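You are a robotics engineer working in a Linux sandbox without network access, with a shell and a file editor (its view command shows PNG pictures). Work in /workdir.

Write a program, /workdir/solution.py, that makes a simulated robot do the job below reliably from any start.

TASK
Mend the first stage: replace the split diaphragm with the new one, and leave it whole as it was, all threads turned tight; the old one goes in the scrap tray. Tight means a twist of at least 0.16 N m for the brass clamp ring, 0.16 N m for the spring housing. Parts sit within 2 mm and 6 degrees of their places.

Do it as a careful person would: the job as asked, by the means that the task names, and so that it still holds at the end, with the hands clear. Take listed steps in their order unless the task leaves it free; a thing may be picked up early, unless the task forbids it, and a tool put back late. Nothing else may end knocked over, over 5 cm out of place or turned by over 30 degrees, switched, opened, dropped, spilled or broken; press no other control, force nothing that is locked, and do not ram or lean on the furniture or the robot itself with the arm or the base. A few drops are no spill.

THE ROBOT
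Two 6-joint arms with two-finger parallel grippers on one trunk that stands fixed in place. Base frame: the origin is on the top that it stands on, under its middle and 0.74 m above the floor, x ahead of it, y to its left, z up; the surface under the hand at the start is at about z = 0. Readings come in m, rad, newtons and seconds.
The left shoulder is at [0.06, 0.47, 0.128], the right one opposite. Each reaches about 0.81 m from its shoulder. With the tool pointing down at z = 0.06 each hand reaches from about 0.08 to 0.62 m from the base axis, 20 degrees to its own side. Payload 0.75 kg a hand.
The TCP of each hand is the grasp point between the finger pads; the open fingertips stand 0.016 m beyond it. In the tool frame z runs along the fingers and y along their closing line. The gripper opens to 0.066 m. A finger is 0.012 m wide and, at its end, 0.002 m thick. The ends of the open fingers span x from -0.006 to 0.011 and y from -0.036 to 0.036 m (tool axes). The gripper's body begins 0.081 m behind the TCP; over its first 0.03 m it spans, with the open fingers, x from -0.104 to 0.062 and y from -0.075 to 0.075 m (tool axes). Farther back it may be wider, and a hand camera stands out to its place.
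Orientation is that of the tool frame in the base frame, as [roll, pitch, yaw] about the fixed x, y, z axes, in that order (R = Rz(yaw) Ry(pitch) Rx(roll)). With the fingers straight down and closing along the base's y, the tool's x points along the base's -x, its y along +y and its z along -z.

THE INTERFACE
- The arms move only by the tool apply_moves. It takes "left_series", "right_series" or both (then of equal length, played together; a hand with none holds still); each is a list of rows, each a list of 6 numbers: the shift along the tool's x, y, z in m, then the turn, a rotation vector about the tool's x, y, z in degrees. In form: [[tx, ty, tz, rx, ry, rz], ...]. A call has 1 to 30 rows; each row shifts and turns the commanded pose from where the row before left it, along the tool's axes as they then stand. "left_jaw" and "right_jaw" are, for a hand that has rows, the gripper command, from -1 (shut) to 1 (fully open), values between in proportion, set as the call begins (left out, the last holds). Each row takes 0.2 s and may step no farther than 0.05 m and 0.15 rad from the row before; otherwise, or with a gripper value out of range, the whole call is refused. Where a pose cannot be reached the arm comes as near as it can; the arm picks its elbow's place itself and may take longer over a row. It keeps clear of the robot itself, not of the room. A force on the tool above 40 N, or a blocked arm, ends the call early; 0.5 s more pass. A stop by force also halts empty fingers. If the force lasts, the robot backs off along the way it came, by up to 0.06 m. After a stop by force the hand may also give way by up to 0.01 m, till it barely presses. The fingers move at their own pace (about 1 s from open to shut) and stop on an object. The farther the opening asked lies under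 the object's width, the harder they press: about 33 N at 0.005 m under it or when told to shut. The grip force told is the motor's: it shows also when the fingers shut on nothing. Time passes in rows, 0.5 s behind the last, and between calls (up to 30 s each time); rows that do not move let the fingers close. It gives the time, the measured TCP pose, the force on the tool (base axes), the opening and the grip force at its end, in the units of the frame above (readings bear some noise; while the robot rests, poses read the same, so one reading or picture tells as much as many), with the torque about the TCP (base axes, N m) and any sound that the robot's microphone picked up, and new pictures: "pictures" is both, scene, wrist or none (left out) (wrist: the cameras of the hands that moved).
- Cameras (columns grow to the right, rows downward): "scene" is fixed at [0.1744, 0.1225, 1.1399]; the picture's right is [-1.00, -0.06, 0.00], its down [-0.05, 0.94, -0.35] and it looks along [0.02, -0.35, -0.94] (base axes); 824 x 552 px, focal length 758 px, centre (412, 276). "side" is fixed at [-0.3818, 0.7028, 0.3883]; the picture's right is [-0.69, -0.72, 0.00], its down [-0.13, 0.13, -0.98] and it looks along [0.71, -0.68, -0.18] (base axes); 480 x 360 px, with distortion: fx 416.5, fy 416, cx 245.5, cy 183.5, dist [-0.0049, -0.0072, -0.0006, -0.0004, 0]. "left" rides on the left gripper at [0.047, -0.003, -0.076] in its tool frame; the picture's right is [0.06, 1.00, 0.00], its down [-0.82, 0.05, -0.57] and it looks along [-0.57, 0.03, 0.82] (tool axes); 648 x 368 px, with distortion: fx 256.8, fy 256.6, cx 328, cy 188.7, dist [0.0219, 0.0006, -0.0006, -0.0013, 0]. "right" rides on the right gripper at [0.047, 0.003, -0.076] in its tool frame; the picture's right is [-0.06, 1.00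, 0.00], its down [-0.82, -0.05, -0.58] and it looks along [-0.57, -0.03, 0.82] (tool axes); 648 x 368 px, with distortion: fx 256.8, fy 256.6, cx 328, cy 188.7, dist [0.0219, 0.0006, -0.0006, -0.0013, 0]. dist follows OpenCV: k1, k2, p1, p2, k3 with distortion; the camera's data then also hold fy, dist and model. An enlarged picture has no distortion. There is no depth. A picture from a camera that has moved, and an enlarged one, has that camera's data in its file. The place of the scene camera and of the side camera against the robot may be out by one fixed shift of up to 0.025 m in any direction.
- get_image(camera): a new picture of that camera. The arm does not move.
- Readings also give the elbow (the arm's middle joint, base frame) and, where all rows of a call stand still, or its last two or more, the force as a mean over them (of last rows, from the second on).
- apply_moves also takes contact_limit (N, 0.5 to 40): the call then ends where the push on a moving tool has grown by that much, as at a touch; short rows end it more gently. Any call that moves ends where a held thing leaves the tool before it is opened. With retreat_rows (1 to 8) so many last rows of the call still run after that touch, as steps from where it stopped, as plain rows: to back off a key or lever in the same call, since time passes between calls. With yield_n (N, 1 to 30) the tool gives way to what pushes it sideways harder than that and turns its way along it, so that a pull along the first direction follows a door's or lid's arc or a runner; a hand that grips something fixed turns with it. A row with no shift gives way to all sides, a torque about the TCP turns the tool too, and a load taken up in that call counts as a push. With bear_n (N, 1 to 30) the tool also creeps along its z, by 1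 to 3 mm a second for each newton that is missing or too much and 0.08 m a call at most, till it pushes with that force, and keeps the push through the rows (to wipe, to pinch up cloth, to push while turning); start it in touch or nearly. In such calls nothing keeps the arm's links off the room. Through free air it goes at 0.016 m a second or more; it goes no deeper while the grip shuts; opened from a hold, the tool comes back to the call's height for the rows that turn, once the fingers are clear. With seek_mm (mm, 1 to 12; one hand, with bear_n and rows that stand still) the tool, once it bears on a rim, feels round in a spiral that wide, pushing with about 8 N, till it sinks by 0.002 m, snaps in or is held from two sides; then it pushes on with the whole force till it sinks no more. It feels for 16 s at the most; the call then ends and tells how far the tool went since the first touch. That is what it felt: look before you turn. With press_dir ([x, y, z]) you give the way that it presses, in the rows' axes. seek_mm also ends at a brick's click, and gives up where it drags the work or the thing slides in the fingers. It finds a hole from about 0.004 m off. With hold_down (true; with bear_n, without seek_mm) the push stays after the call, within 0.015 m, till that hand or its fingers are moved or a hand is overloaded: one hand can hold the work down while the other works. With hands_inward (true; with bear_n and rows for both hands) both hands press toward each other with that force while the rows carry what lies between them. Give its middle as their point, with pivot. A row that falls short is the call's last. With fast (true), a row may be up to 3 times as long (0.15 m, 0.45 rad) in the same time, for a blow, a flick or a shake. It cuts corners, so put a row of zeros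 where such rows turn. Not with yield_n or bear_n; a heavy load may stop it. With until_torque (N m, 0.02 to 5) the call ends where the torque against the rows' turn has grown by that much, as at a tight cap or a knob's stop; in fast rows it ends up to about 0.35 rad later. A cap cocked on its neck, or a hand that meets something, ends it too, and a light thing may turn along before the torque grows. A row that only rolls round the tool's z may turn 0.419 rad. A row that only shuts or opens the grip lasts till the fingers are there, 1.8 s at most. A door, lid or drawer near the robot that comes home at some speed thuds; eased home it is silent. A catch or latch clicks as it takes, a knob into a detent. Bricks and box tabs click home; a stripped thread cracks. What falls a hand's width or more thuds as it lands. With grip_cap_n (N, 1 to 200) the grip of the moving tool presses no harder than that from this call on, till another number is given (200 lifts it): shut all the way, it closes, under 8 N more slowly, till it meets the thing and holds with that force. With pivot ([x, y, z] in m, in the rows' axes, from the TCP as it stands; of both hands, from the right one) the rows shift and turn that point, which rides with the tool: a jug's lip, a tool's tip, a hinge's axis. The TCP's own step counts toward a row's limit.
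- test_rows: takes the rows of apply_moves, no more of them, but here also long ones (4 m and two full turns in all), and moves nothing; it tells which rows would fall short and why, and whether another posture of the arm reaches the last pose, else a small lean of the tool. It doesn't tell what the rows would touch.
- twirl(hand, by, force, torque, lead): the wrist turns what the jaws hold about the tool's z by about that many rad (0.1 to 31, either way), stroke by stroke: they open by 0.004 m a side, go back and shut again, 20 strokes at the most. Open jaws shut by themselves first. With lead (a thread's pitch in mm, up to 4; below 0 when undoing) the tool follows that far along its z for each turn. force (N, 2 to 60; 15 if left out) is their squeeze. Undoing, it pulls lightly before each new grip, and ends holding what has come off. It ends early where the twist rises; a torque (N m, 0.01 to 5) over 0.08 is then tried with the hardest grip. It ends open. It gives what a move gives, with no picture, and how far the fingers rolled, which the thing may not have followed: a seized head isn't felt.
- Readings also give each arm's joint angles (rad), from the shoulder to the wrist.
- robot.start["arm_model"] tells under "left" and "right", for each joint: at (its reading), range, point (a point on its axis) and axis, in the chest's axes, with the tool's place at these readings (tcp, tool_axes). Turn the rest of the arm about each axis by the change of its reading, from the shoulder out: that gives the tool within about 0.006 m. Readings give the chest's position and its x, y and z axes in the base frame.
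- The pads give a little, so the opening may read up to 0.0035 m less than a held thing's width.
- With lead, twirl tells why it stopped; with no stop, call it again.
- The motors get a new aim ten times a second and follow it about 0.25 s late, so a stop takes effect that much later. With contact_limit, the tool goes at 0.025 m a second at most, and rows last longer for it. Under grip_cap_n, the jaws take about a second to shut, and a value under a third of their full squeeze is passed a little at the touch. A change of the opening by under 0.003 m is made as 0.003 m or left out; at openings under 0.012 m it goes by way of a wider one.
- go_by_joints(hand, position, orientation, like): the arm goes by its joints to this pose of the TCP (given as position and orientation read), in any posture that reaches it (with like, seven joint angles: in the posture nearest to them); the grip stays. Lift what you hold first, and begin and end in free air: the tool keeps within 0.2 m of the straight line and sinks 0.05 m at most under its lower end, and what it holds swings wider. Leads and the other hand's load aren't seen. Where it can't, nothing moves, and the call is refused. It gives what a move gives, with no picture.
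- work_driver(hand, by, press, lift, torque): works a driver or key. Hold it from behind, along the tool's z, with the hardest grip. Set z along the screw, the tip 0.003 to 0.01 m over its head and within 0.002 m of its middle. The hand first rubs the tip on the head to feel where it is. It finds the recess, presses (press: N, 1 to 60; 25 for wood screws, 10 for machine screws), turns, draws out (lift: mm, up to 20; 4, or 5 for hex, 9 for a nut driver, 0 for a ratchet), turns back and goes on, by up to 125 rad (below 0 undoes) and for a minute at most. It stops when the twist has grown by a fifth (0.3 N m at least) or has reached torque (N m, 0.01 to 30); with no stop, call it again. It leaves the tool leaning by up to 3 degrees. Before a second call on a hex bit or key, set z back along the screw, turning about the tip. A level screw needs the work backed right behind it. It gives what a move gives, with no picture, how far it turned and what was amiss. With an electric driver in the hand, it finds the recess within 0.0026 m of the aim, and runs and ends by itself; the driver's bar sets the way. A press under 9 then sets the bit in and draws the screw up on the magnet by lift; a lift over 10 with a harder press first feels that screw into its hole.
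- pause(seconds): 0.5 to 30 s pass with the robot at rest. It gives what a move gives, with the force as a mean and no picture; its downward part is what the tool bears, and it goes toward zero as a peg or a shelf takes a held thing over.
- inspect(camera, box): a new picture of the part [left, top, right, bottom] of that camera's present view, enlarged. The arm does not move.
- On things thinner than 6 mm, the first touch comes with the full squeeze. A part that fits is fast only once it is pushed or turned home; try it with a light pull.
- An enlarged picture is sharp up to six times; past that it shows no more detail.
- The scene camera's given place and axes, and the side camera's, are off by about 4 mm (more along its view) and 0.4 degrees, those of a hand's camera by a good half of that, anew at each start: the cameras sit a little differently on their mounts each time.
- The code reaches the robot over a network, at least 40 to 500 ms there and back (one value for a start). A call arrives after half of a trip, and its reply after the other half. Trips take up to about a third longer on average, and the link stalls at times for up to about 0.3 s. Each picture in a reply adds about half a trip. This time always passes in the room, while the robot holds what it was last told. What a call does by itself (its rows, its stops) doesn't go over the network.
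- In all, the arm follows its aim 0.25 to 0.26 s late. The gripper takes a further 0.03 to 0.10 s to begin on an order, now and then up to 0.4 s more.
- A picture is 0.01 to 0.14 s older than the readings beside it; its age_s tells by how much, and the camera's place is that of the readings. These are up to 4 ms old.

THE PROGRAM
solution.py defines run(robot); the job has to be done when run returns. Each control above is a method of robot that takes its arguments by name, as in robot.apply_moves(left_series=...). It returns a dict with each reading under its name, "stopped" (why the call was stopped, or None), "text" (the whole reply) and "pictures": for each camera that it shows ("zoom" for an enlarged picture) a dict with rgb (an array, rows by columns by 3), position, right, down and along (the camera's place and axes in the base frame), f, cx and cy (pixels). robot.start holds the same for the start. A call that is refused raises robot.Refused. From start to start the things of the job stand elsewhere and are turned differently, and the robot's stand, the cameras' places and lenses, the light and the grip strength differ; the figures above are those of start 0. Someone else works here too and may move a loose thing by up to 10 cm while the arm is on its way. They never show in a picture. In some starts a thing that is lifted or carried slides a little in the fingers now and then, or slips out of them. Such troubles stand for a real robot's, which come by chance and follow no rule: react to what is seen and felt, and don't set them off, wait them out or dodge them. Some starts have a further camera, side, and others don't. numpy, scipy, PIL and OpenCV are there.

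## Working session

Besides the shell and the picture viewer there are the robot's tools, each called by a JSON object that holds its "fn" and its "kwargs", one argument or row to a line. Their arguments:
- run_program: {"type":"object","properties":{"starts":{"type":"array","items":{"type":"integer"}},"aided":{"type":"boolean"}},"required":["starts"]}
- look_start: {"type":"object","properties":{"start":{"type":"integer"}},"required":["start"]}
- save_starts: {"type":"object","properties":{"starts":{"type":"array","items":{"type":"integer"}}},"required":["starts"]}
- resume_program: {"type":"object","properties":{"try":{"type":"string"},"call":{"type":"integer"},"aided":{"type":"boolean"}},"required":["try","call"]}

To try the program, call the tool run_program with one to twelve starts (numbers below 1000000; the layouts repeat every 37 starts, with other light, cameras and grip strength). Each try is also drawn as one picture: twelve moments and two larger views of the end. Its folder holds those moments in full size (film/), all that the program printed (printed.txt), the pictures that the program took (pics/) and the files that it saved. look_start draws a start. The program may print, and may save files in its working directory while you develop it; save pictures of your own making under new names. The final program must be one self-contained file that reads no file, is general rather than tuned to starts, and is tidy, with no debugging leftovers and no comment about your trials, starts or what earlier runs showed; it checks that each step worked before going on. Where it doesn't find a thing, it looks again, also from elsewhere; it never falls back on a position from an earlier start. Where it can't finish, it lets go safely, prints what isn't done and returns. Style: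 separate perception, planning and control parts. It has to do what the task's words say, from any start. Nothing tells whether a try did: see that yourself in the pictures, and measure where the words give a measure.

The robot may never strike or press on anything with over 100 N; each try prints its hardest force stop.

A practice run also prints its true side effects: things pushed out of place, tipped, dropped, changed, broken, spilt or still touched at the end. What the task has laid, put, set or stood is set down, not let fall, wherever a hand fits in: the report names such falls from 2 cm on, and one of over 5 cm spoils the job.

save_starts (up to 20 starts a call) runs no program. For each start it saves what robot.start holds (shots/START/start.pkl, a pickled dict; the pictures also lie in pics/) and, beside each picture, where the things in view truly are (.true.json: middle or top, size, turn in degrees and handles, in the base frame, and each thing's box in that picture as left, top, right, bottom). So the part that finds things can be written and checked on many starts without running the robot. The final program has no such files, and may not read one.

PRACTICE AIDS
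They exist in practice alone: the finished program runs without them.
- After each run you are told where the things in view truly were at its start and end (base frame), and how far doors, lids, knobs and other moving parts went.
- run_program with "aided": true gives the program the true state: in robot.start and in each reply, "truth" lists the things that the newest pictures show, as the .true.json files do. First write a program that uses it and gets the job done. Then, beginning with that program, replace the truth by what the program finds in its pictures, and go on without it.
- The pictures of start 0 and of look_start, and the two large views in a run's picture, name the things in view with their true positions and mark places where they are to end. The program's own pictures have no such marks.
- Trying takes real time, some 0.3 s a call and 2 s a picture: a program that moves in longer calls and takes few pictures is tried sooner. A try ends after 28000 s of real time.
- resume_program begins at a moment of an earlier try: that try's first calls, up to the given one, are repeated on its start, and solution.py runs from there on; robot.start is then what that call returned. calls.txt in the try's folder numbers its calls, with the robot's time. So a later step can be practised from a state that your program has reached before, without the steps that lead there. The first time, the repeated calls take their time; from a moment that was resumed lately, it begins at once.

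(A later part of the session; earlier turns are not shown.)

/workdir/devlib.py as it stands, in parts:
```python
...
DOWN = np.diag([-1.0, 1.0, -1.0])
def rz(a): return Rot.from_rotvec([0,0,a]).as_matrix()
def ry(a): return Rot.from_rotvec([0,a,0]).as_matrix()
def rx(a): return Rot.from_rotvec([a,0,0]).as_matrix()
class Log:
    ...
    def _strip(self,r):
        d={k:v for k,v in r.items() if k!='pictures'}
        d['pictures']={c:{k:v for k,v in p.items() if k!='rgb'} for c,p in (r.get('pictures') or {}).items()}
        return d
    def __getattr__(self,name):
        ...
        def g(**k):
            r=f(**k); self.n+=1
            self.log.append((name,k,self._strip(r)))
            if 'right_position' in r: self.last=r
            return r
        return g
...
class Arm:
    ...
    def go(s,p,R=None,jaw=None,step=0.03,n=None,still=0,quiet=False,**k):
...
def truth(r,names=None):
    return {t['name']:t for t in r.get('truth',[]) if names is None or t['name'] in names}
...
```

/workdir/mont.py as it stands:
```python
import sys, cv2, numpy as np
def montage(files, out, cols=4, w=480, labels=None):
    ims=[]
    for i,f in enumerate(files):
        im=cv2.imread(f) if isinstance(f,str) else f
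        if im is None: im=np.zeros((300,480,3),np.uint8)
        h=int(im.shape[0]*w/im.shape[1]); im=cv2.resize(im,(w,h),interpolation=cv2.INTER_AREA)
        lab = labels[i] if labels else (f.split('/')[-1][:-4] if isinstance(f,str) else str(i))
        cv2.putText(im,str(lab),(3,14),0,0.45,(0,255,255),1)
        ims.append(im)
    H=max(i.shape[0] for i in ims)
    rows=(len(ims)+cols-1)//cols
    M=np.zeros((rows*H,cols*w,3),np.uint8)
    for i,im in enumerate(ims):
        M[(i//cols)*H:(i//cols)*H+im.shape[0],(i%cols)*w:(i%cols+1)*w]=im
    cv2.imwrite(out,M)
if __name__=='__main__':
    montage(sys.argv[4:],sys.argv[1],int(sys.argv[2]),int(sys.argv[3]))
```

```bash
cd /workdir; ls runs runs/003_start0 runs/003_start0/pics | grep -v json | tr '\n' ' '; head -26 runs/003_start0/printed.txt; python3 mont.py pics/m.png 3 640 runs/003_start0/pics/{001,004,005,037}_right.png runs/003_start0/pics/006_zoom.png runs/003_start0/pics/043_left.png
```

```text
runs: 001_start0 003_start0  runs/003_start0: calls.txt film film.png log.pkl pics printed.txt solution.py  runs/003_start0/pics: 000_left.png 000_right.png 000_scene.png 000_side.png 001_right.png 004_right.png 005_right.png 007_zoom.png 042_right.png 043_zoom.png 044_zoom.png 045_zoom.png 047_left.png 047_scene.png 048_left.png 048_scene.png #1 go t=1.4 p=[ 0.27   -0.3232  0.3047] err_mm=[ 0.  -3.2  4.7] rerr=[ 0.09 -0.4   0.21] F=[1.9, 0.3, 5.0] T=[-0.16, 0.24, 0.02] w=0.0661 g=0.1 stop=None
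#2 go t=2.2 p=[ 0.2696 -0.3222  0.3038] err_mm=[-0.4 -2.2  3.8] rerr=[ 0.09 -0.29  0.26] F=[1.6, -0.1, 4.2] T=[-0.18, 0.2, -0.01] w=0.0661 g=0.1 stop=None
#3 go t=3.6 p=[ 0.2696 -0.3222  0.3035] err_mm=[-0.4 -2.2  3.5] rerr=[ 0.09 -0.29  0.26] F=[0.9, -0.2, 4.9] T=[-0.1, 0.21, 0.01] w=0.0661 g=0.1 stop=None
#4 go t=4.8 p=[ 0.2743 -0.3179  0.222 ] err_mm=[1.3 0.1 2. ] rerr=[-0.32  0.29  0.32] F=[5.7, 2.9, 4.7] T=[-0.12, 0.18, 0.01] w=0.0661 g=0.1 stop=None
#5 go t=5.8 p=[ 0.2739 -0.3182  0.1852] err_mm=[ 0.9 -0.2  5.2] rerr=[ 0.09 -0.4   0.32] F=[1.1, 1.1, 5.2] T=[-0.16, 0.18, -0.01] w=0.0661 g=0.0 stop=None
#7 go t=6.8 p=[ 0.2738 -0.3183  0.1835] err_mm=[-0.2 -0.3  3.5] rerr=[ 0.09 -0.29  0.32] F=[-0.9, 0.9, 2.6] T=[-0.08, 0.08, -0.02] w=0.0661 g=0.1 stop=None
#8 go t=7.5 p=[ 0.2743 -0.3179  0.1824] err_mm=[-0.7  0.1  2.4] rerr=[-0.09 -0.11  0.26] F=[-2.5, -0.6, 1.0] T=[-0.15, 0.19, 0.01] w=0.0661 g=0.1 stop=None
#9 go t=8.3 p=[ 0.2746 -0.3185  0.1817] err_mm=[-1.4 -0.5  1.7] rerr=[-0.09 -0.    0.21] F=[-1.9, 0.0, 1.5] T=[-0.22, 0.23, -0.03] w=0.0661 g=0.0 stop=None
#10 go t=9.1 p=[ 0.2752 -0.3181  0.1809] err_mm=[-1.8 -0.1  0.9] rerr=[-0.09 -0.    0.21] F=[-3.7, -0.8, 1.3] T=[-0.16, 0.23, -0.05] w=0.0661 g=0.1 stop=None
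#11 go t=9.9 p=[ 0.2758 -0.3185  0.1801] err_mm=[-2.2 -0.5  0.1] rerr=[-0.32  0.17  0.21] F=[-4.9, -1.9, -1.2] T=[-0.15, 0.2, -0.05] w=0.0661 g=0.0 stop=None
#12 go t=10.7 p=[ 0.2759 -0.3184  0.1802] err_mm=[-1.1 -0.4  0.2] rerr=[-0.21  0.17  0.21] F=[-3.9, -1.3, -1.2] T=[-0.16, 0.18, -0.01] w=0.0661 g=0.1 stop=None
#13 go t=11.4 p=[ 0.276  -0.3184  0.1802] err_mm=[ 0.  -0.4  0.2] rerr=[-0.21  0.17  0.21] F=[-2.7, -0.6, 0.6] T=[-0.11, 0.14, -0.01] w=0.0661 g=0.2 stop=None
#14 go t=12.2 p=[ 0.276  -0.3184  0.1802] err_mm=[ 1.  -0.4  0.2] rerr=[-0.21  0.17  0.21] F=[-0.4, -0.6, 1.2] T=[-0.08, 0.07, 0.03] w=0.0661 g=0.1 stop=None
#15 go t=13.0 p=[ 0.2757 -0.318   0.1801] err_mm=[1.7 0.  0.1] rerr=[-0.21  0.17  0.32] F=[3.6, 1.7, 2.8] T=[-0.08, 0.07, 0.04] w=0.0661 g=0.1 stop=None
#16 go t=13.8 p=[ 0.2754 -0.3177  0.1801] err_mm=[2.4 0.3 0.1] rerr=[-0.21  0.17  0.32] F=[4.5, 2.6, 2.6] T=[-0.09, 0.11, 0.01] w=0.0661 g=0.0 stop=None
#17 go t=14.6 p=[ 0.275  -0.3174  0.1799] err_mm=[ 2.  -0.4 -0.1] rerr=[-0.32  0.17  0.32] F=[4.2, 2.0, 2.7] T=[-0.09, 0.1, 0.0] w=0.0661 g=0.0 stop=None
#18 go t=15.3 p=[ 0.2742 -0.3166  0.1799] err_mm=[ 1.2 -0.6 -0.1] rerr=[-0.32  0.17  0.32] F=[1.5, -0.6, 0.9] T=[-0.11, 0.14, 0.03] w=0.0661 g=0.0 stop=None
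#19 go t=16.1 p=[ 0.2739 -0.316   0.1797] err_mm=[ 0.9 -1.  -0.3] rerr=[-0.32  0.17  0.21] F=[2.1, 0.0, 0.8] T=[-0.09, 0.14, 0.01] w=0.0661 g=0.0 stop=None
#20 go t=16.9 p=[ 0.2737 -0.3158  0.1797] err_mm=[ 0.7 -1.8 -0.3] rerr=[-0.32  0.17  0.21] F=[0.4, -0.4, 0.8] T=[-0.14, 0.19, 0.01] w=0.0661 g=0.1 stop=None
#21 go t=17.7 p=[ 0.2731 -0.3152  0.1797] err_mm=[ 0.1 -2.2 -0.3] rerr=[-0.32  0.17  0.21] F=[-1.4, -2.0, -2.8] T=[0.01, 0.0, 0.04] w=0.0661 g=0.1 stop=None
#22 go t=18.5 p=[ 0.2731 -0.3151  0.1798] err_mm=[ 0.1 -1.1 -0.2] rerr=[-0.32  0.17  0.21] F=[-2.3, -3.0, -2.7] T=[0.0, 0.02, 0.06] w=0.0661 g=0.1 stop=None
#23 go t=19.3 p=[ 0.2731 -0.315   0.1798] err_mm=[ 0.1  0.  -0.2] rerr=[-0.32  0.17  0.21] F=[1.7, 1.3, 1.8] T=[-0.1, 0.09, -0.04] w=0.0661 g=0.0 stop=None
#24 go t=20.1 p=[ 0.2731 -0.3151  0.1797] err_mm=[ 0.1  0.9 -0.3] rerr=[-0.32  0.17  0.21] F=[0.0, 1.3, 1.0] T=[-0.09, 0.14, 0.01] w=0.0661 g=0.0 stop=None
#25 go t=20.8 p=[ 0.2734 -0.3156  0.1796] err_mm=[ 0.4  1.4 -0.4] rerr=[-0.32  0.17  0.21] F=[1.7, 2.5, 1.8] T=[-0.08, 0.1, -0.04] w=0.0661 g=0.0 stop=None
#26 go t=21.6 p=[ 0.2737 -0.3162  0.1794] err_mm=[ 0.7  1.8 -0.6] rerr=[-0.32  0.17  0.21] F=[4.2, 4.1, 1.6] T=[0.08, -0.11, -0.03] w=0.0661 g=0.1 stop=None
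#27 go t=22.4 p=[ 0.2736 -0.3163  0.1793] err_mm=[ 0.6  1.7 -1.7] rerr=[-0.32  0.17  0.21] F=[3.6, 2.2, 1.9] T=[0.04, -0.06, -0.04] w=0.0661 g=0.1 stop=None[ WARN:0@0.037] global loadsave.cpp:275 findDecoder imread_('runs/003_start0/pics/037_right.png'): can't open/read file: check file path/integrity
[ WARN:0@0.038] global loadsave.cpp:275 findDecoder imread_('runs/003_start0/pics/006_zoom.png'): can't open/read file: check file path/integrity
[ WARN:0@0.038] global loadsave.cpp:275 findDecoder imread_('runs/003_start0/pics/043_left.png'): can't open/read file: check file path/integrity
```

View /workdir/pics/m.png

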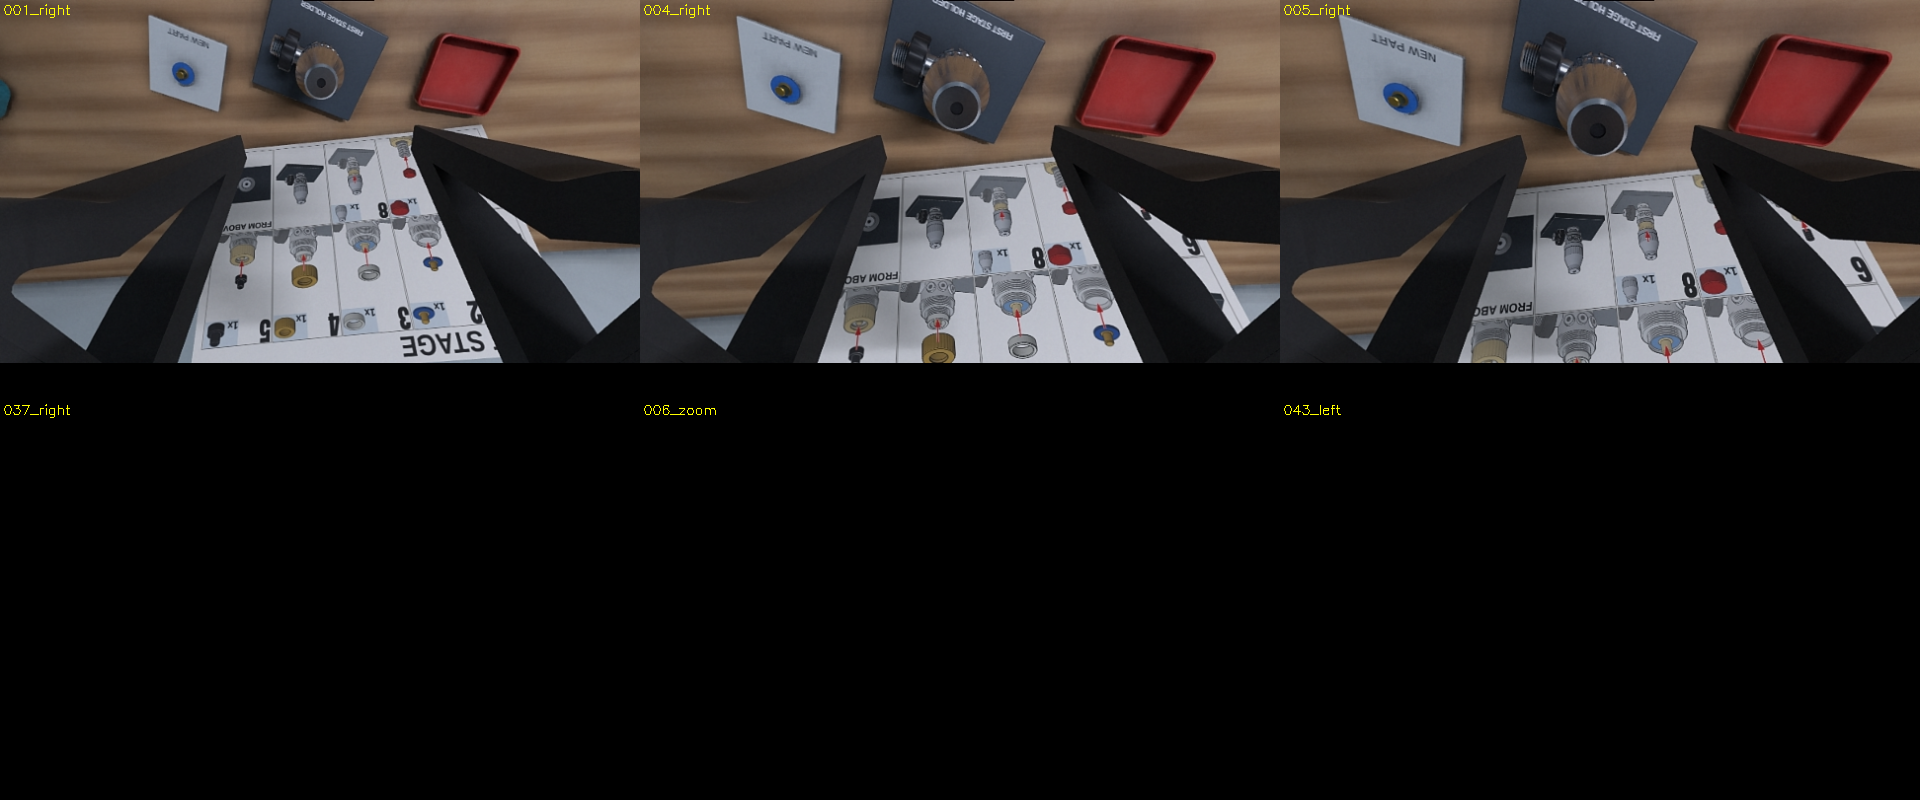

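```bash
cd /workdir; head -12 runs/003_start0/calls.txt; tail -8 runs/003_start0/calls.txt; python3 - <<'EOF'
import cv2, numpy as np
from mont import montage
d='runs/003_start0/pics/'
f=lambda n:cv2.imread(d+n+'.png')
montage([f('007_zoom'),f('042_right')[::-1,::-1].copy(),f('043_zoom')[::-1,::-1].copy(),f('045_zoom')[::-1,::-1].copy(),f('048_left'),f('048_scene')],'pics/m.png',3,640)
print(f('007_zoom').shape, open(d+'007_zoom.json').read())
EOF
```

```text
1 1.4 s apply_moves
2 2.2 s apply_moves
3 3.6 s apply_moves
4 4.8 s apply_moves
5 5.8 s apply_moves
6 5.9 s inspect
7 6.8 s apply_moves
8 7.5 s apply_moves
9 8.3 s apply_moves
10 9.1 s apply_moves
11 9.9 s apply_moves
12 10.7 s apply_moves
36 29.4 s apply_moves
37 31.0 s apply_moves
38 31.1 s inspect
39 31.3 s inspect
40 31.4 s inspect
41 31.5 s test_rows
42 35.1 s apply_moves
43 37.0 s apply_moves
(372, 648, 3) {"position": [0.2263, -0.3157, 0.2602], "right": [0.0564, 0.9984, 0.0034], "down": [0.8131, -0.0479, 0.5801], "along": [0.5794, -0.03, -0.8145], "f": 743.5, "cx": 323.6, "cy": 483.7, "age_s": 0.03}
```

View /workdir/pics/m.png

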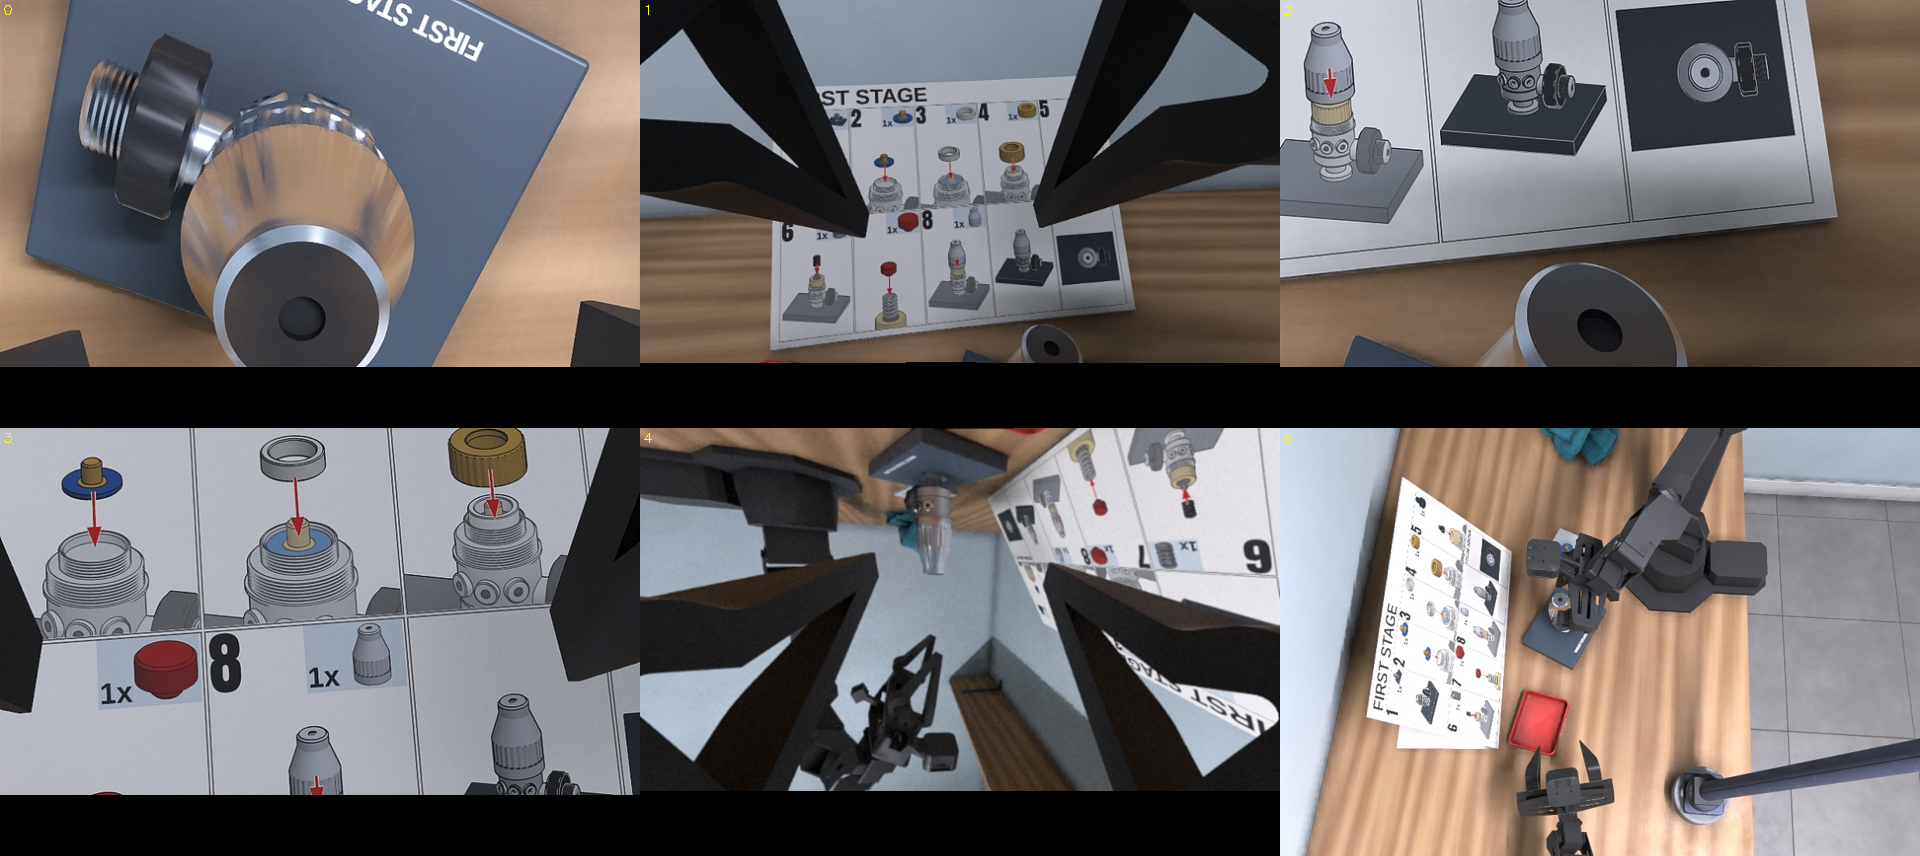

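```bash
cd /workdir; python3 - <<'EOF'
s=open('devlib.py').read()
s=s.replace("""            self.log.append((name,k,self._strip(r)))
""","""            self.log.append((name,k,self._strip(r)))
            for c,p in (r.get('pictures') or {}).items(): cv2.imwrite(f'c{self.n:03d}_{c}.png',p['rgb'][:,:,::-1])
""")
open('devlib.py','w').write(s)
EOF
cat > e2.py <<'EOF'
def main(r):
    a=Arm(r,'right')
    T=truth(r.start); c=np.array(T['spring housing']['centre']); P=np.array([c[0],c[1],0.19])
    a.go(P+[0,0,0.08],DOWN,pictures='wrist',still=2)
    for d in [(0,0,0.04),(0.03,0,0),(-0.03,0,0),(0,0.03,0),(0,-0.03,0),(0,0,-0.02)]:
        a.go(P+d,DOWN,pictures='wrist',still=2); a.go(P,pictures='wrist',still=2)
    for R in [rz(0.6),rz(-0.6),rx(0.15),rx(-0.15),ry(0.15),ry(-0.15)]:
        a.go(P,R@DOWN,pictures='wrist',still=2); a.go(P,DOWN,pictures='wrist',still=2)
    for yaw in (1.5,-1.5):
        a.go(P,rz(yaw)@DOWN,pictures='wrist',still=2)
    a.go(P,DOWN,jaw=-1,still=6,pictures='wrist')
    r.inspect(camera='right',box=[244,100,412,200])
    a.go(P,DOWN,jaw=0,still=6,pictures='wrist')
EOF
cat devlib.py e2.py > solution.py
```

```text
(no output)
```

{"fn": "run_program", "kwargs": {
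  "starts": [0,1,2],
  "aided": true
}}

```text
start 0: the program ran to its end; ended at 54 s after 30 calls; force stops 0; side effects: none; picture: runs/004_start0/film.png
truly, at the start (base frame, m): first stage body middle [0.273, -0.318, 0.045], turned -115.0 degrees; new diaphragm middle [0.281, -0.492, 0.023], turned -112.0 degrees; spring housing middle [0.273, -0.318, 0.108], turned -115.0 degrees; reducer scrap top [0.303, -0.118, 0.004], turned -102.0 degrees; orange towel middle [0.248, 0.31, 0.019], its own corners [[0.218, 0.262, 0.003], [0.162, 0.346, 0.003], [0.197, 0.359, 0.04], [0.371, 0.225, 0.003]], 36% lying open; first stage leaflet middle [0.485, -0.27, 0.133], turned -87.0 degrees; new part board middle [0.278, -0.49, 0.009], turned -112.0 degrees
truly, at the end (base frame, m): first stage body middle [0.273, -0.318, 0.045], turned -115.0 degrees; new diaphragm middle [0.281, -0.492, 0.023], turned -112.0 degrees; spring housing middle [0.273, -0.318, 0.108], turned -115.0 degrees; reducer scrap top [0.303, -0.118, 0.004], turned -102.0 degrees; first stage leaflet middle [0.485, -0.27, 0.133], turned -87.0 degrees; new part board middle [0.278, -0.49, 0.009], turned -112.0 degrees; scrap tray middle [0.303, -0.118, 0.011], turned -102.0 degrees; orange towel middle [0.248, 0.31, 0.019], its own corners [[0.218, 0.262, 0.003], [0.162, 0.346, 0.003], [0.197, 0.359, 0.04], [0.371, 0.225, 0.003]], 36% lying open
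319   0.1863] err_mm=[-0.4 -1.  -3.7] rerr=[-0.72  0.48 -0.08] F=[-1.7, 0.7, -4.1] T=[-0.01, -0.02, -0.04] w=0.0661 g=0.0 stop=None
#15 go t=21.8 p=[ 0.2722 -0.3181  0.1867] err_mm=[-0.8 -0.1 -3.3] rerr=[-0.49  0.51  0.21] F=[1.0, 1.6, 0.0] T=[-0.09, 0.01, 0.04] w=0.0661 g=0.0 stop=None
#16 go t=23.9 p=[ 0.2724 -0.3181  0.187 ] err_mm=[-0.6 -0.1 -3. ] rerr=[-0.53  0.5   0.48] F=[-0.8, -0.8, -2.8] T=[0.17, -0.09, -0.01] w=0.0661 g=0.0 stop=None
#17 go t=25.9 p=[ 0.2731 -0.3184  0.1871] err_mm=[ 0.1 -0.4 -2.9] rerr=[-0.61  0.4  -0.49] F=[0.0, -1.4, -2.0] T=[0.19, -0.12, -0.02] w=0.0661 g=0.0 stop=None
#18 go t=27.3 p=[ 0.2741 -0.3168  0.1889] err_mm=[ 1.1  1.2 -1.1] rerr=[-0.6   0.4  -0.02] F=[6.0, 5.1, 3.8] T=[-0.17, 0.24, 0.01] w=0.0661 g=0.1 stop=None
#19 go t=28.8 p=[ 0.2715 -0.3196  0.1887] err_mm=[-1.5 -1.6 -1.3] rerr=[-0.21 -0.17  0.09] F=[-5.8, -4.5, -4.7] T=[0.24, -0.22, 0.03] w=0.0661 g=0.2 stop=None
#20 go t=30.2 p=[ 0.2717 -0.3194  0.1894] err_mm=[-1.3 -1.4 -0.6] rerr=[0.08 0.   0.03] F=[-4.7, -5.5, -5.3] T=[0.26, -0.17, 0.05] w=0.0661 g=0.0 stop=None
#21 go t=31.7 p=[ 0.2741 -0.3171  0.1879] err_mm=[ 1.1  0.9 -2.1] rerr=[-1.01  0.23  0.21] F=[5.9, 5.6, 3.6] T=[-0.21, 0.21, -0.04] w=0.0661 g=0.2 stop=None
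#22 go t=33.1 p=[ 0.2713 -0.3187  0.189 ] err_mm=[-1.7 -0.7 -1. ] rerr=[-0.49 -0.17 -0.25] F=[-6.4, -2.5, -4.4] T=[0.11, -0.31, -0.03] w=0.0661 g=0.1 stop=None
#23 go t=34.5 p=[ 0.2745 -0.317   0.1877] err_mm=[ 1.5  1.  -2.3] rerr=[-0.43  0.69 -0.03] F=[8.1, 5.3, 3.2] T=[-0.15, 0.29, 0.04] w=0.0661 g=0.0 stop=None
#24 go t=36.0 p=[ 0.2744 -0.3175  0.1881] err_mm=[ 1.4  0.5 -1.9] rerr=[-0.49  0.4   0.25] F=[6.7, 4.4, 4.4] T=[-0.13, 0.29, -0.01] w=0.0661 g=0.0 stop=None
#25 go t=37.4 p=[ 0.2706 -0.3187  0.1891] err_mm=[-2.4 -0.7 -0.9] rerr=[-0.32 -0.23 -0.09] F=[-6.9, -4.1, -5.4] T=[0.11, -0.3, 0.0] w=0.0661 g=0.1 stop=None
#26 go t=41.0 p=[ 0.2721 -0.3192  0.189 ] err_mm=[-0.9 -1.2 -1. ] rerr=[-0.41 -0.06 -0.25] F=[-4.0, -2.4, -3.8] T=[0.03, -0.15, -0.03] w=0.0661 g=0.1 stop=None
#27 go t=47.1 p=[ 0.2723 -0.3189  0.1896] err_mm=[-0.7 -0.9 -0.4] rerr=[-0.39 -0.12  0.14] F=[-1.0, 0.3, -1.1] T=[-0.05, -0.05, -0.02] w=0.0661 g=0.0 stop=None
#28 go t=51.5 p=[ 0.2724 -0.3182  0.1898] err_mm=[-0.6 -0.2 -0.2] rerr=[ 0.03 -0.   -0.32] F=[-2.3, -0.8, -0.1] T=[-0.12, 0.04, 0.0] w=0.0 g=25.9 stop=None
#30 go t=54.1 p=[ 0.2729 -0.3186  0.19  ] err_mm=[-0.1 -0.6  0. ] rerr=[-0.21 -0.23 -0.32] F=[-3.2, -3.6, -2.5] T=[0.12, -0.13, 0.01] w=0.0331 g=0.1 stop=None

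start 1: the program ran to its end; ended at 55 s after 30 calls; force stops 0; side effects: none; picture: runs/004_start1/film.png
truly, at the start (base frame, m): first stage body middle [0.291, -0.348, 0.045], turned -81.0 degrees; new diaphragm middle [0.314, -0.532, 0.023], turned -89.0 degrees; spring housing middle [0.291, -0.348, 0.108], turned -81.0 degrees; reducer scrap top [0.319, -0.114, 0.004], turned -79.0 degrees; first stage leaflet middle [0.508, -0.288, 0.133], turned -93.0 degrees; orange towel middle [0.247, 0.31, 0.019], its own corners [[0.218, 0.262, 0.003], [0.162, 0.346, 0.003], [0.197, 0.359, 0.04], [0.371, 0.226, 0.003]], 36% lying open; scrap tray middle [0.319, -0.114, 0.011], turned -79.0 degrees; new part board middle [0.31, -0.532, 0.009], turned -89.0 degrees
truly, at the end (base frame, m): first stage body middle [0.291, -0.348, 0.045], turned -81.0 degrees; new diaphragm middle [0.314, -0.532, 0.023], turned -89.0 degrees; spring housing middle [0.291, -0.348, 0.108], turned -81.0 degrees; reducer scrap top [0.319, -0.114, 0.004], turned -79.0 degrees; first stage leaflet middle [0.508, -0.288, 0.133], turned -93.0 degrees; new part board middle [0.31, -0.532, 0.009], turned -89.0 degrees; scrap tray middle [0.319, -0.114, 0.011], turned -79.0 degrees; orange towel middle [0.247, 0.31, 0.019], its own corners [[0.218, 0.262, 0.003], [0.162, 0.346, 0.003], [0.197, 0.359, 0.04], [0.371, 0.226, 0.003]], 36% lying open
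o t=19.9 p=[ 0.2889 -0.3488  0.1872] err_mm=[-2.1 -0.8 -2.8] rerr=[ 0.01  0.35 -0.08] F=[-1.9, 0.2, -1.1] T=[-0.09, 0.13, -0.04] w=0.066 g=0.1 stop=None
#15 go t=21.9 p=[ 0.2897 -0.3496  0.1882] err_mm=[-1.3 -1.6 -1.8] rerr=[-0.09  0.23  0.02] F=[-3.2, -1.5, -4.9] T=[0.15, -0.1, 0.03] w=0.066 g=0.1 stop=None
#16 go t=23.9 p=[ 0.2895 -0.3487  0.1886] err_mm=[-1.5 -0.7 -1.4] rerr=[0.12 0.34 0.2 ] F=[-2.7, -1.4, -3.5] T=[0.13, -0.24, 0.04] w=0.066 g=0.1 stop=None
#17 go t=26.1 p=[ 0.2898 -0.3487  0.1889] err_mm=[-1.2 -0.7 -1.1] rerr=[ 0.02  0.17 -0.38] F=[-1.0, -0.7, -2.2] T=[0.03, -0.13, -0.05] w=0.066 g=0.0 stop=None
#18 go t=27.5 p=[ 0.2924 -0.3472  0.1879] err_mm=[ 1.4  0.8 -2.1] rerr=[-0.31  0.8  -0.09] F=[7.5, 3.8, 3.3] T=[-0.14, 0.2, 0.02] w=0.066 g=0.0 stop=None
#19 go t=29.2 p=[ 0.2894 -0.3491  0.1897] err_mm=[-1.6 -1.1 -0.3] rerr=[ 0.49 -0.17  0.09] F=[-4.5, -4.5, -4.4] T=[0.22, -0.22, 0.0] w=0.066 g=0.1 stop=None
#20 go t=30.7 p=[ 0.2895 -0.3489  0.1901] err_mm=[-1.5 -0.9  0.1] rerr=[ 0.37 -0.   -0.21] F=[-6.1, -5.0, -4.2] T=[0.23, -0.18, 0.05] w=0.066 g=0.0 stop=None
#21 go t=32.2 p=[ 0.2918 -0.3469  0.1878] err_mm=[ 0.8  1.1 -2.2] rerr=[-0.61  0.69 -0.09] F=[6.7, 4.9, 4.0] T=[-0.17, 0.19, -0.02] w=0.066 g=0.0 stop=None
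#22 go t=33.7 p=[ 0.2885 -0.3485  0.1902] err_mm=[-2.5 -0.5  0.2] rerr=[-0.03 -0.4   0.04] F=[-6.7, -2.5, -3.7] T=[0.05, -0.3, 0.0] w=0.066 g=0.0 stop=None
#23 go t=35.1 p=[ 0.2922 -0.3479  0.1872] err_mm=[ 1.2  0.1 -2.8] rerr=[ 0.09  0.92 -0.09] F=[6.2, 2.8, 3.0] T=[-0.08, 0.3, 0.03] w=0.066 g=0.1 stop=None
#24 go t=36.5 p=[ 0.2922 -0.3472  0.1879] err_mm=[ 1.2  0.8 -2.1] rerr=[-0.09  0.74 -0.05] F=[7.0, 3.9, 3.0] T=[-0.11, 0.3, 0.01] w=0.066 g=0.1 stop=None
#25 go t=38.0 p=[ 0.2885 -0.3485  0.1899] err_mm=[-2.5 -0.5 -0.1] rerr=[ 0.32 -0.17  0.09] F=[-7.1, -2.0, -5.4] T=[0.04, -0.29, -0.05] w=0.066 g=0.0 stop=None
#26 go t=41.6 p=[ 0.2896 -0.3487  0.19  ] err_mm=[-1.4 -0.7  0. ] rerr=[ 0.16 -0.22 -0.14] F=[-3.4, -0.5, -1.6] T=[-0.09, 0.08, -0.04] w=0.066 g=0.1 stop=None
#27 go t=47.7 p=[ 0.2899 -0.3483  0.1901] err_mm=[-1.1 -0.3  0.1] rerr=[ 0.19 -0.19 -0.03] F=[0.2, -0.9, 0.6] T=[-0.03, 0.07, 0.06] w=0.066 g=0.1 stop=None
#28 go t=52.1 p=[ 0.2902 -0.3488  0.1898] err_mm=[-0.8 -0.8 -0.2] rerr=[ 0.32 -0.17 -0.43] F=[-1.6, -0.1, 0.1] T=[-0.06, 0.04, -0.04] w=0.0 g=24.8 stop=None
#30 go t=54.7 p=[ 0.2903 -0.3487  0.1898] err_mm=[-0.7 -0.7 -0.2] rerr=[ 0.32 -0.17 -0.43] F=[0.1, -0.5, 0.7] T=[-0.06, 0.03, 0.03] w=0.033 g=0.1 stop=None

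start 2: the program ran to its end; ended at 60 s after 30 calls; force stops 0; side effects: none; picture: runs/004_start2/film.png
truly, at the start (base frame, m): first stage body middle [0.275, -0.31, 0.045], turned -82.0 degrees; new diaphragm middle [0.299, -0.526, 0.023], turned -57.0 degrees; spring housing middle [0.275, -0.31, 0.108], turned -82.0 degrees; reducer scrap top [0.311, -0.133, 0.004], turned -91.0 degrees; orange towel middle [0.248, 0.31, 0.019], its own corners [[0.218, 0.262, 0.003], [0.162, 0.346, 0.003], [0.197, 0.359, 0.04], [0.371, 0.225, 0.003]], 36% lying open; first stage leaflet middle [0.505, -0.304, 0.133], turned -98.0 degrees; scrap tray middle [0.311, -0.133, 0.011], turned -91.0 degrees; new part board middle [0.296, -0.528, 0.009], turned -57.0 degrees
truly, at the end (base frame, m): first stage body middle [0.275, -0.31, 0.045], turned -82.0 degrees; new diaphragm middle [0.299, -0.526, 0.023], turned -57.0 degrees; spring housing middle [0.275, -0.31, 0.108], turned -82.0 degrees; reducer scrap top [0.311, -0.133, 0.004], turned -91.0 degrees; first stage leaflet middle [0.505, -0.304, 0.133], turned -98.0 degrees; scrap tray middle [0.311, -0.133, 0.011], turned -91.0 degrees; new part board middle [0.296, -0.528, 0.009], turned -57.0 degrees; orange towel middle [0.248, 0.31, 0.019], its own corners [[0.218, 0.262, 0.003], [0.162, 0.346, 0.003], [0.197, 0.359, 0.04], [0.371, 0.225, 0.003]], 36% lying open
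-0.3107  0.1875] err_mm=[-1.6 -0.7 -2.5] rerr=[-0.3   0.28  0.03] F=[-0.4, -1.0, -2.8] T=[-0.08, 0.19, -0.06] w=0.0659 g=0.0 stop=None
#15 go t=24.3 p=[ 0.274  -0.3105  0.1879] err_mm=[-1.  -0.5 -2.1] rerr=[-0.21  0.23  0.21] F=[-0.3, 0.0, -0.2] T=[-0.12, 0.25, 0.01] w=0.0659 g=0.0 stop=None
#16 go t=26.6 p=[ 0.2742 -0.3106  0.189 ] err_mm=[-0.8 -0.6 -1. ] rerr=[-0.11  0.21 -0.03] F=[-3.1, -3.4, -4.3] T=[0.17, -0.15, 0.02] w=0.0659 g=0.0 stop=None
#17 go t=28.8 p=[ 0.2746 -0.311   0.1893] err_mm=[-0.4 -1.  -0.7] rerr=[-0.09  0.23 -0.21] F=[-1.4, -0.3, -2.4] T=[0.05, -0.06, -0.08] w=0.0659 g=0.0 stop=None
#18 go t=30.4 p=[ 0.2768 -0.3088  0.1876] err_mm=[ 1.8  1.2 -2.4] rerr=[-0.77  0.57  0.21] F=[6.9, 4.2, 3.9] T=[-0.17, 0.19, 0.0] w=0.0659 g=0.1 stop=None
#19 go t=32.0 p=[ 0.2738 -0.3119  0.1901] err_mm=[-1.2 -1.9  0.1] rerr=[ 0.32 -0.17 -0.09] F=[-5.2, -4.8, -5.2] T=[0.2, -0.19, -0.02] w=0.0659 g=0.1 stop=None
#20 go t=33.6 p=[ 0.2736 -0.3115  0.1898] err_mm=[-1.4 -1.5 -0.2] rerr=[ 0.37 -0.   -0.21] F=[-5.8, -6.9, -3.9] T=[0.22, -0.17, 0.03] w=0.0659 g=0.0 stop=None
#21 go t=35.3 p=[ 0.2765 -0.3093  0.1869] err_mm=[ 1.5  0.7 -3.1] rerr=[-0.72  0.4  -0.09] F=[7.4, 7.1, 2.0] T=[-0.22, 0.18, 0.0] w=0.0659 g=0.1 stop=None
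#22 go t=37.1 p=[ 0.2734 -0.3112  0.1899] err_mm=[-1.6 -1.2 -0.1] rerr=[ 0.09 -0.4   0.19] F=[-6.5, -3.0, -3.9] T=[0.07, -0.25, -0.05] w=0.0659 g=0.2 stop=None
#23 go t=38.7 p=[ 0.2767 -0.3089  0.1871] err_mm=[ 1.7  1.1 -2.9] rerr=[-0.38  0.69  0.03] F=[8.1, 4.9, 3.3] T=[-0.1, 0.22, 0.03] w=0.0659 g=0.1 stop=None
#24 go t=40.4 p=[ 0.2763 -0.3093  0.1875] err_mm=[ 1.3  0.7 -2.5] rerr=[-0.6   0.8   0.12] F=[6.5, 5.3, 3.2] T=[-0.13, 0.27, -0.03] w=0.0659 g=0.0 stop=None
#25 go t=42.0 p=[ 0.2735 -0.3111  0.1903] err_mm=[-1.5 -1.1  0.3] rerr=[-0.03 -0.34  0.09] F=[-6.6, -4.2, -4.4] T=[0.1, -0.21, 0.0] w=0.0659 g=0.1 stop=None
#26 go t=45.8 p=[ 0.2738 -0.3108  0.1906] err_mm=[-1.2 -0.8  0.6] rerr=[ 0.21 -0.34 -0.14] F=[-0.9, -1.4, -0.3] T=[-0.08, 0.07, -0.06] w=0.0659 g=0.0 stop=None
#27 go t=52.0 p=[ 0.2742 -0.3103  0.1904] err_mm=[-0.8 -0.3  0.4] rerr=[ 0.02 -0.21  0.25] F=[-2.3, -1.3, -1.9] T=[0.12, -0.04, 0.01] w=0.0659 g=0.0 stop=None
#28 go t=56.7 p=[ 0.2747 -0.3105  0.1905] err_mm=[-0.3 -0.5  0.5] rerr=[ 0.09 -0.23 -0.21] F=[-0.8, -0.5, 0.5] T=[-0.05, 0.1, -0.01] w=0.0 g=25.9 stop=None
#30 go t=59.6 p=[ 0.2747 -0.3105  0.1904] err_mm=[-0.3 -0.5  0.4] rerr=[ 0.09 -0.23 -0.21] F=[-0.9, 0.0, 0.7] T=[-0.04, 0.09, 0.01] w=0.033 g=0.1 stop=None
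```

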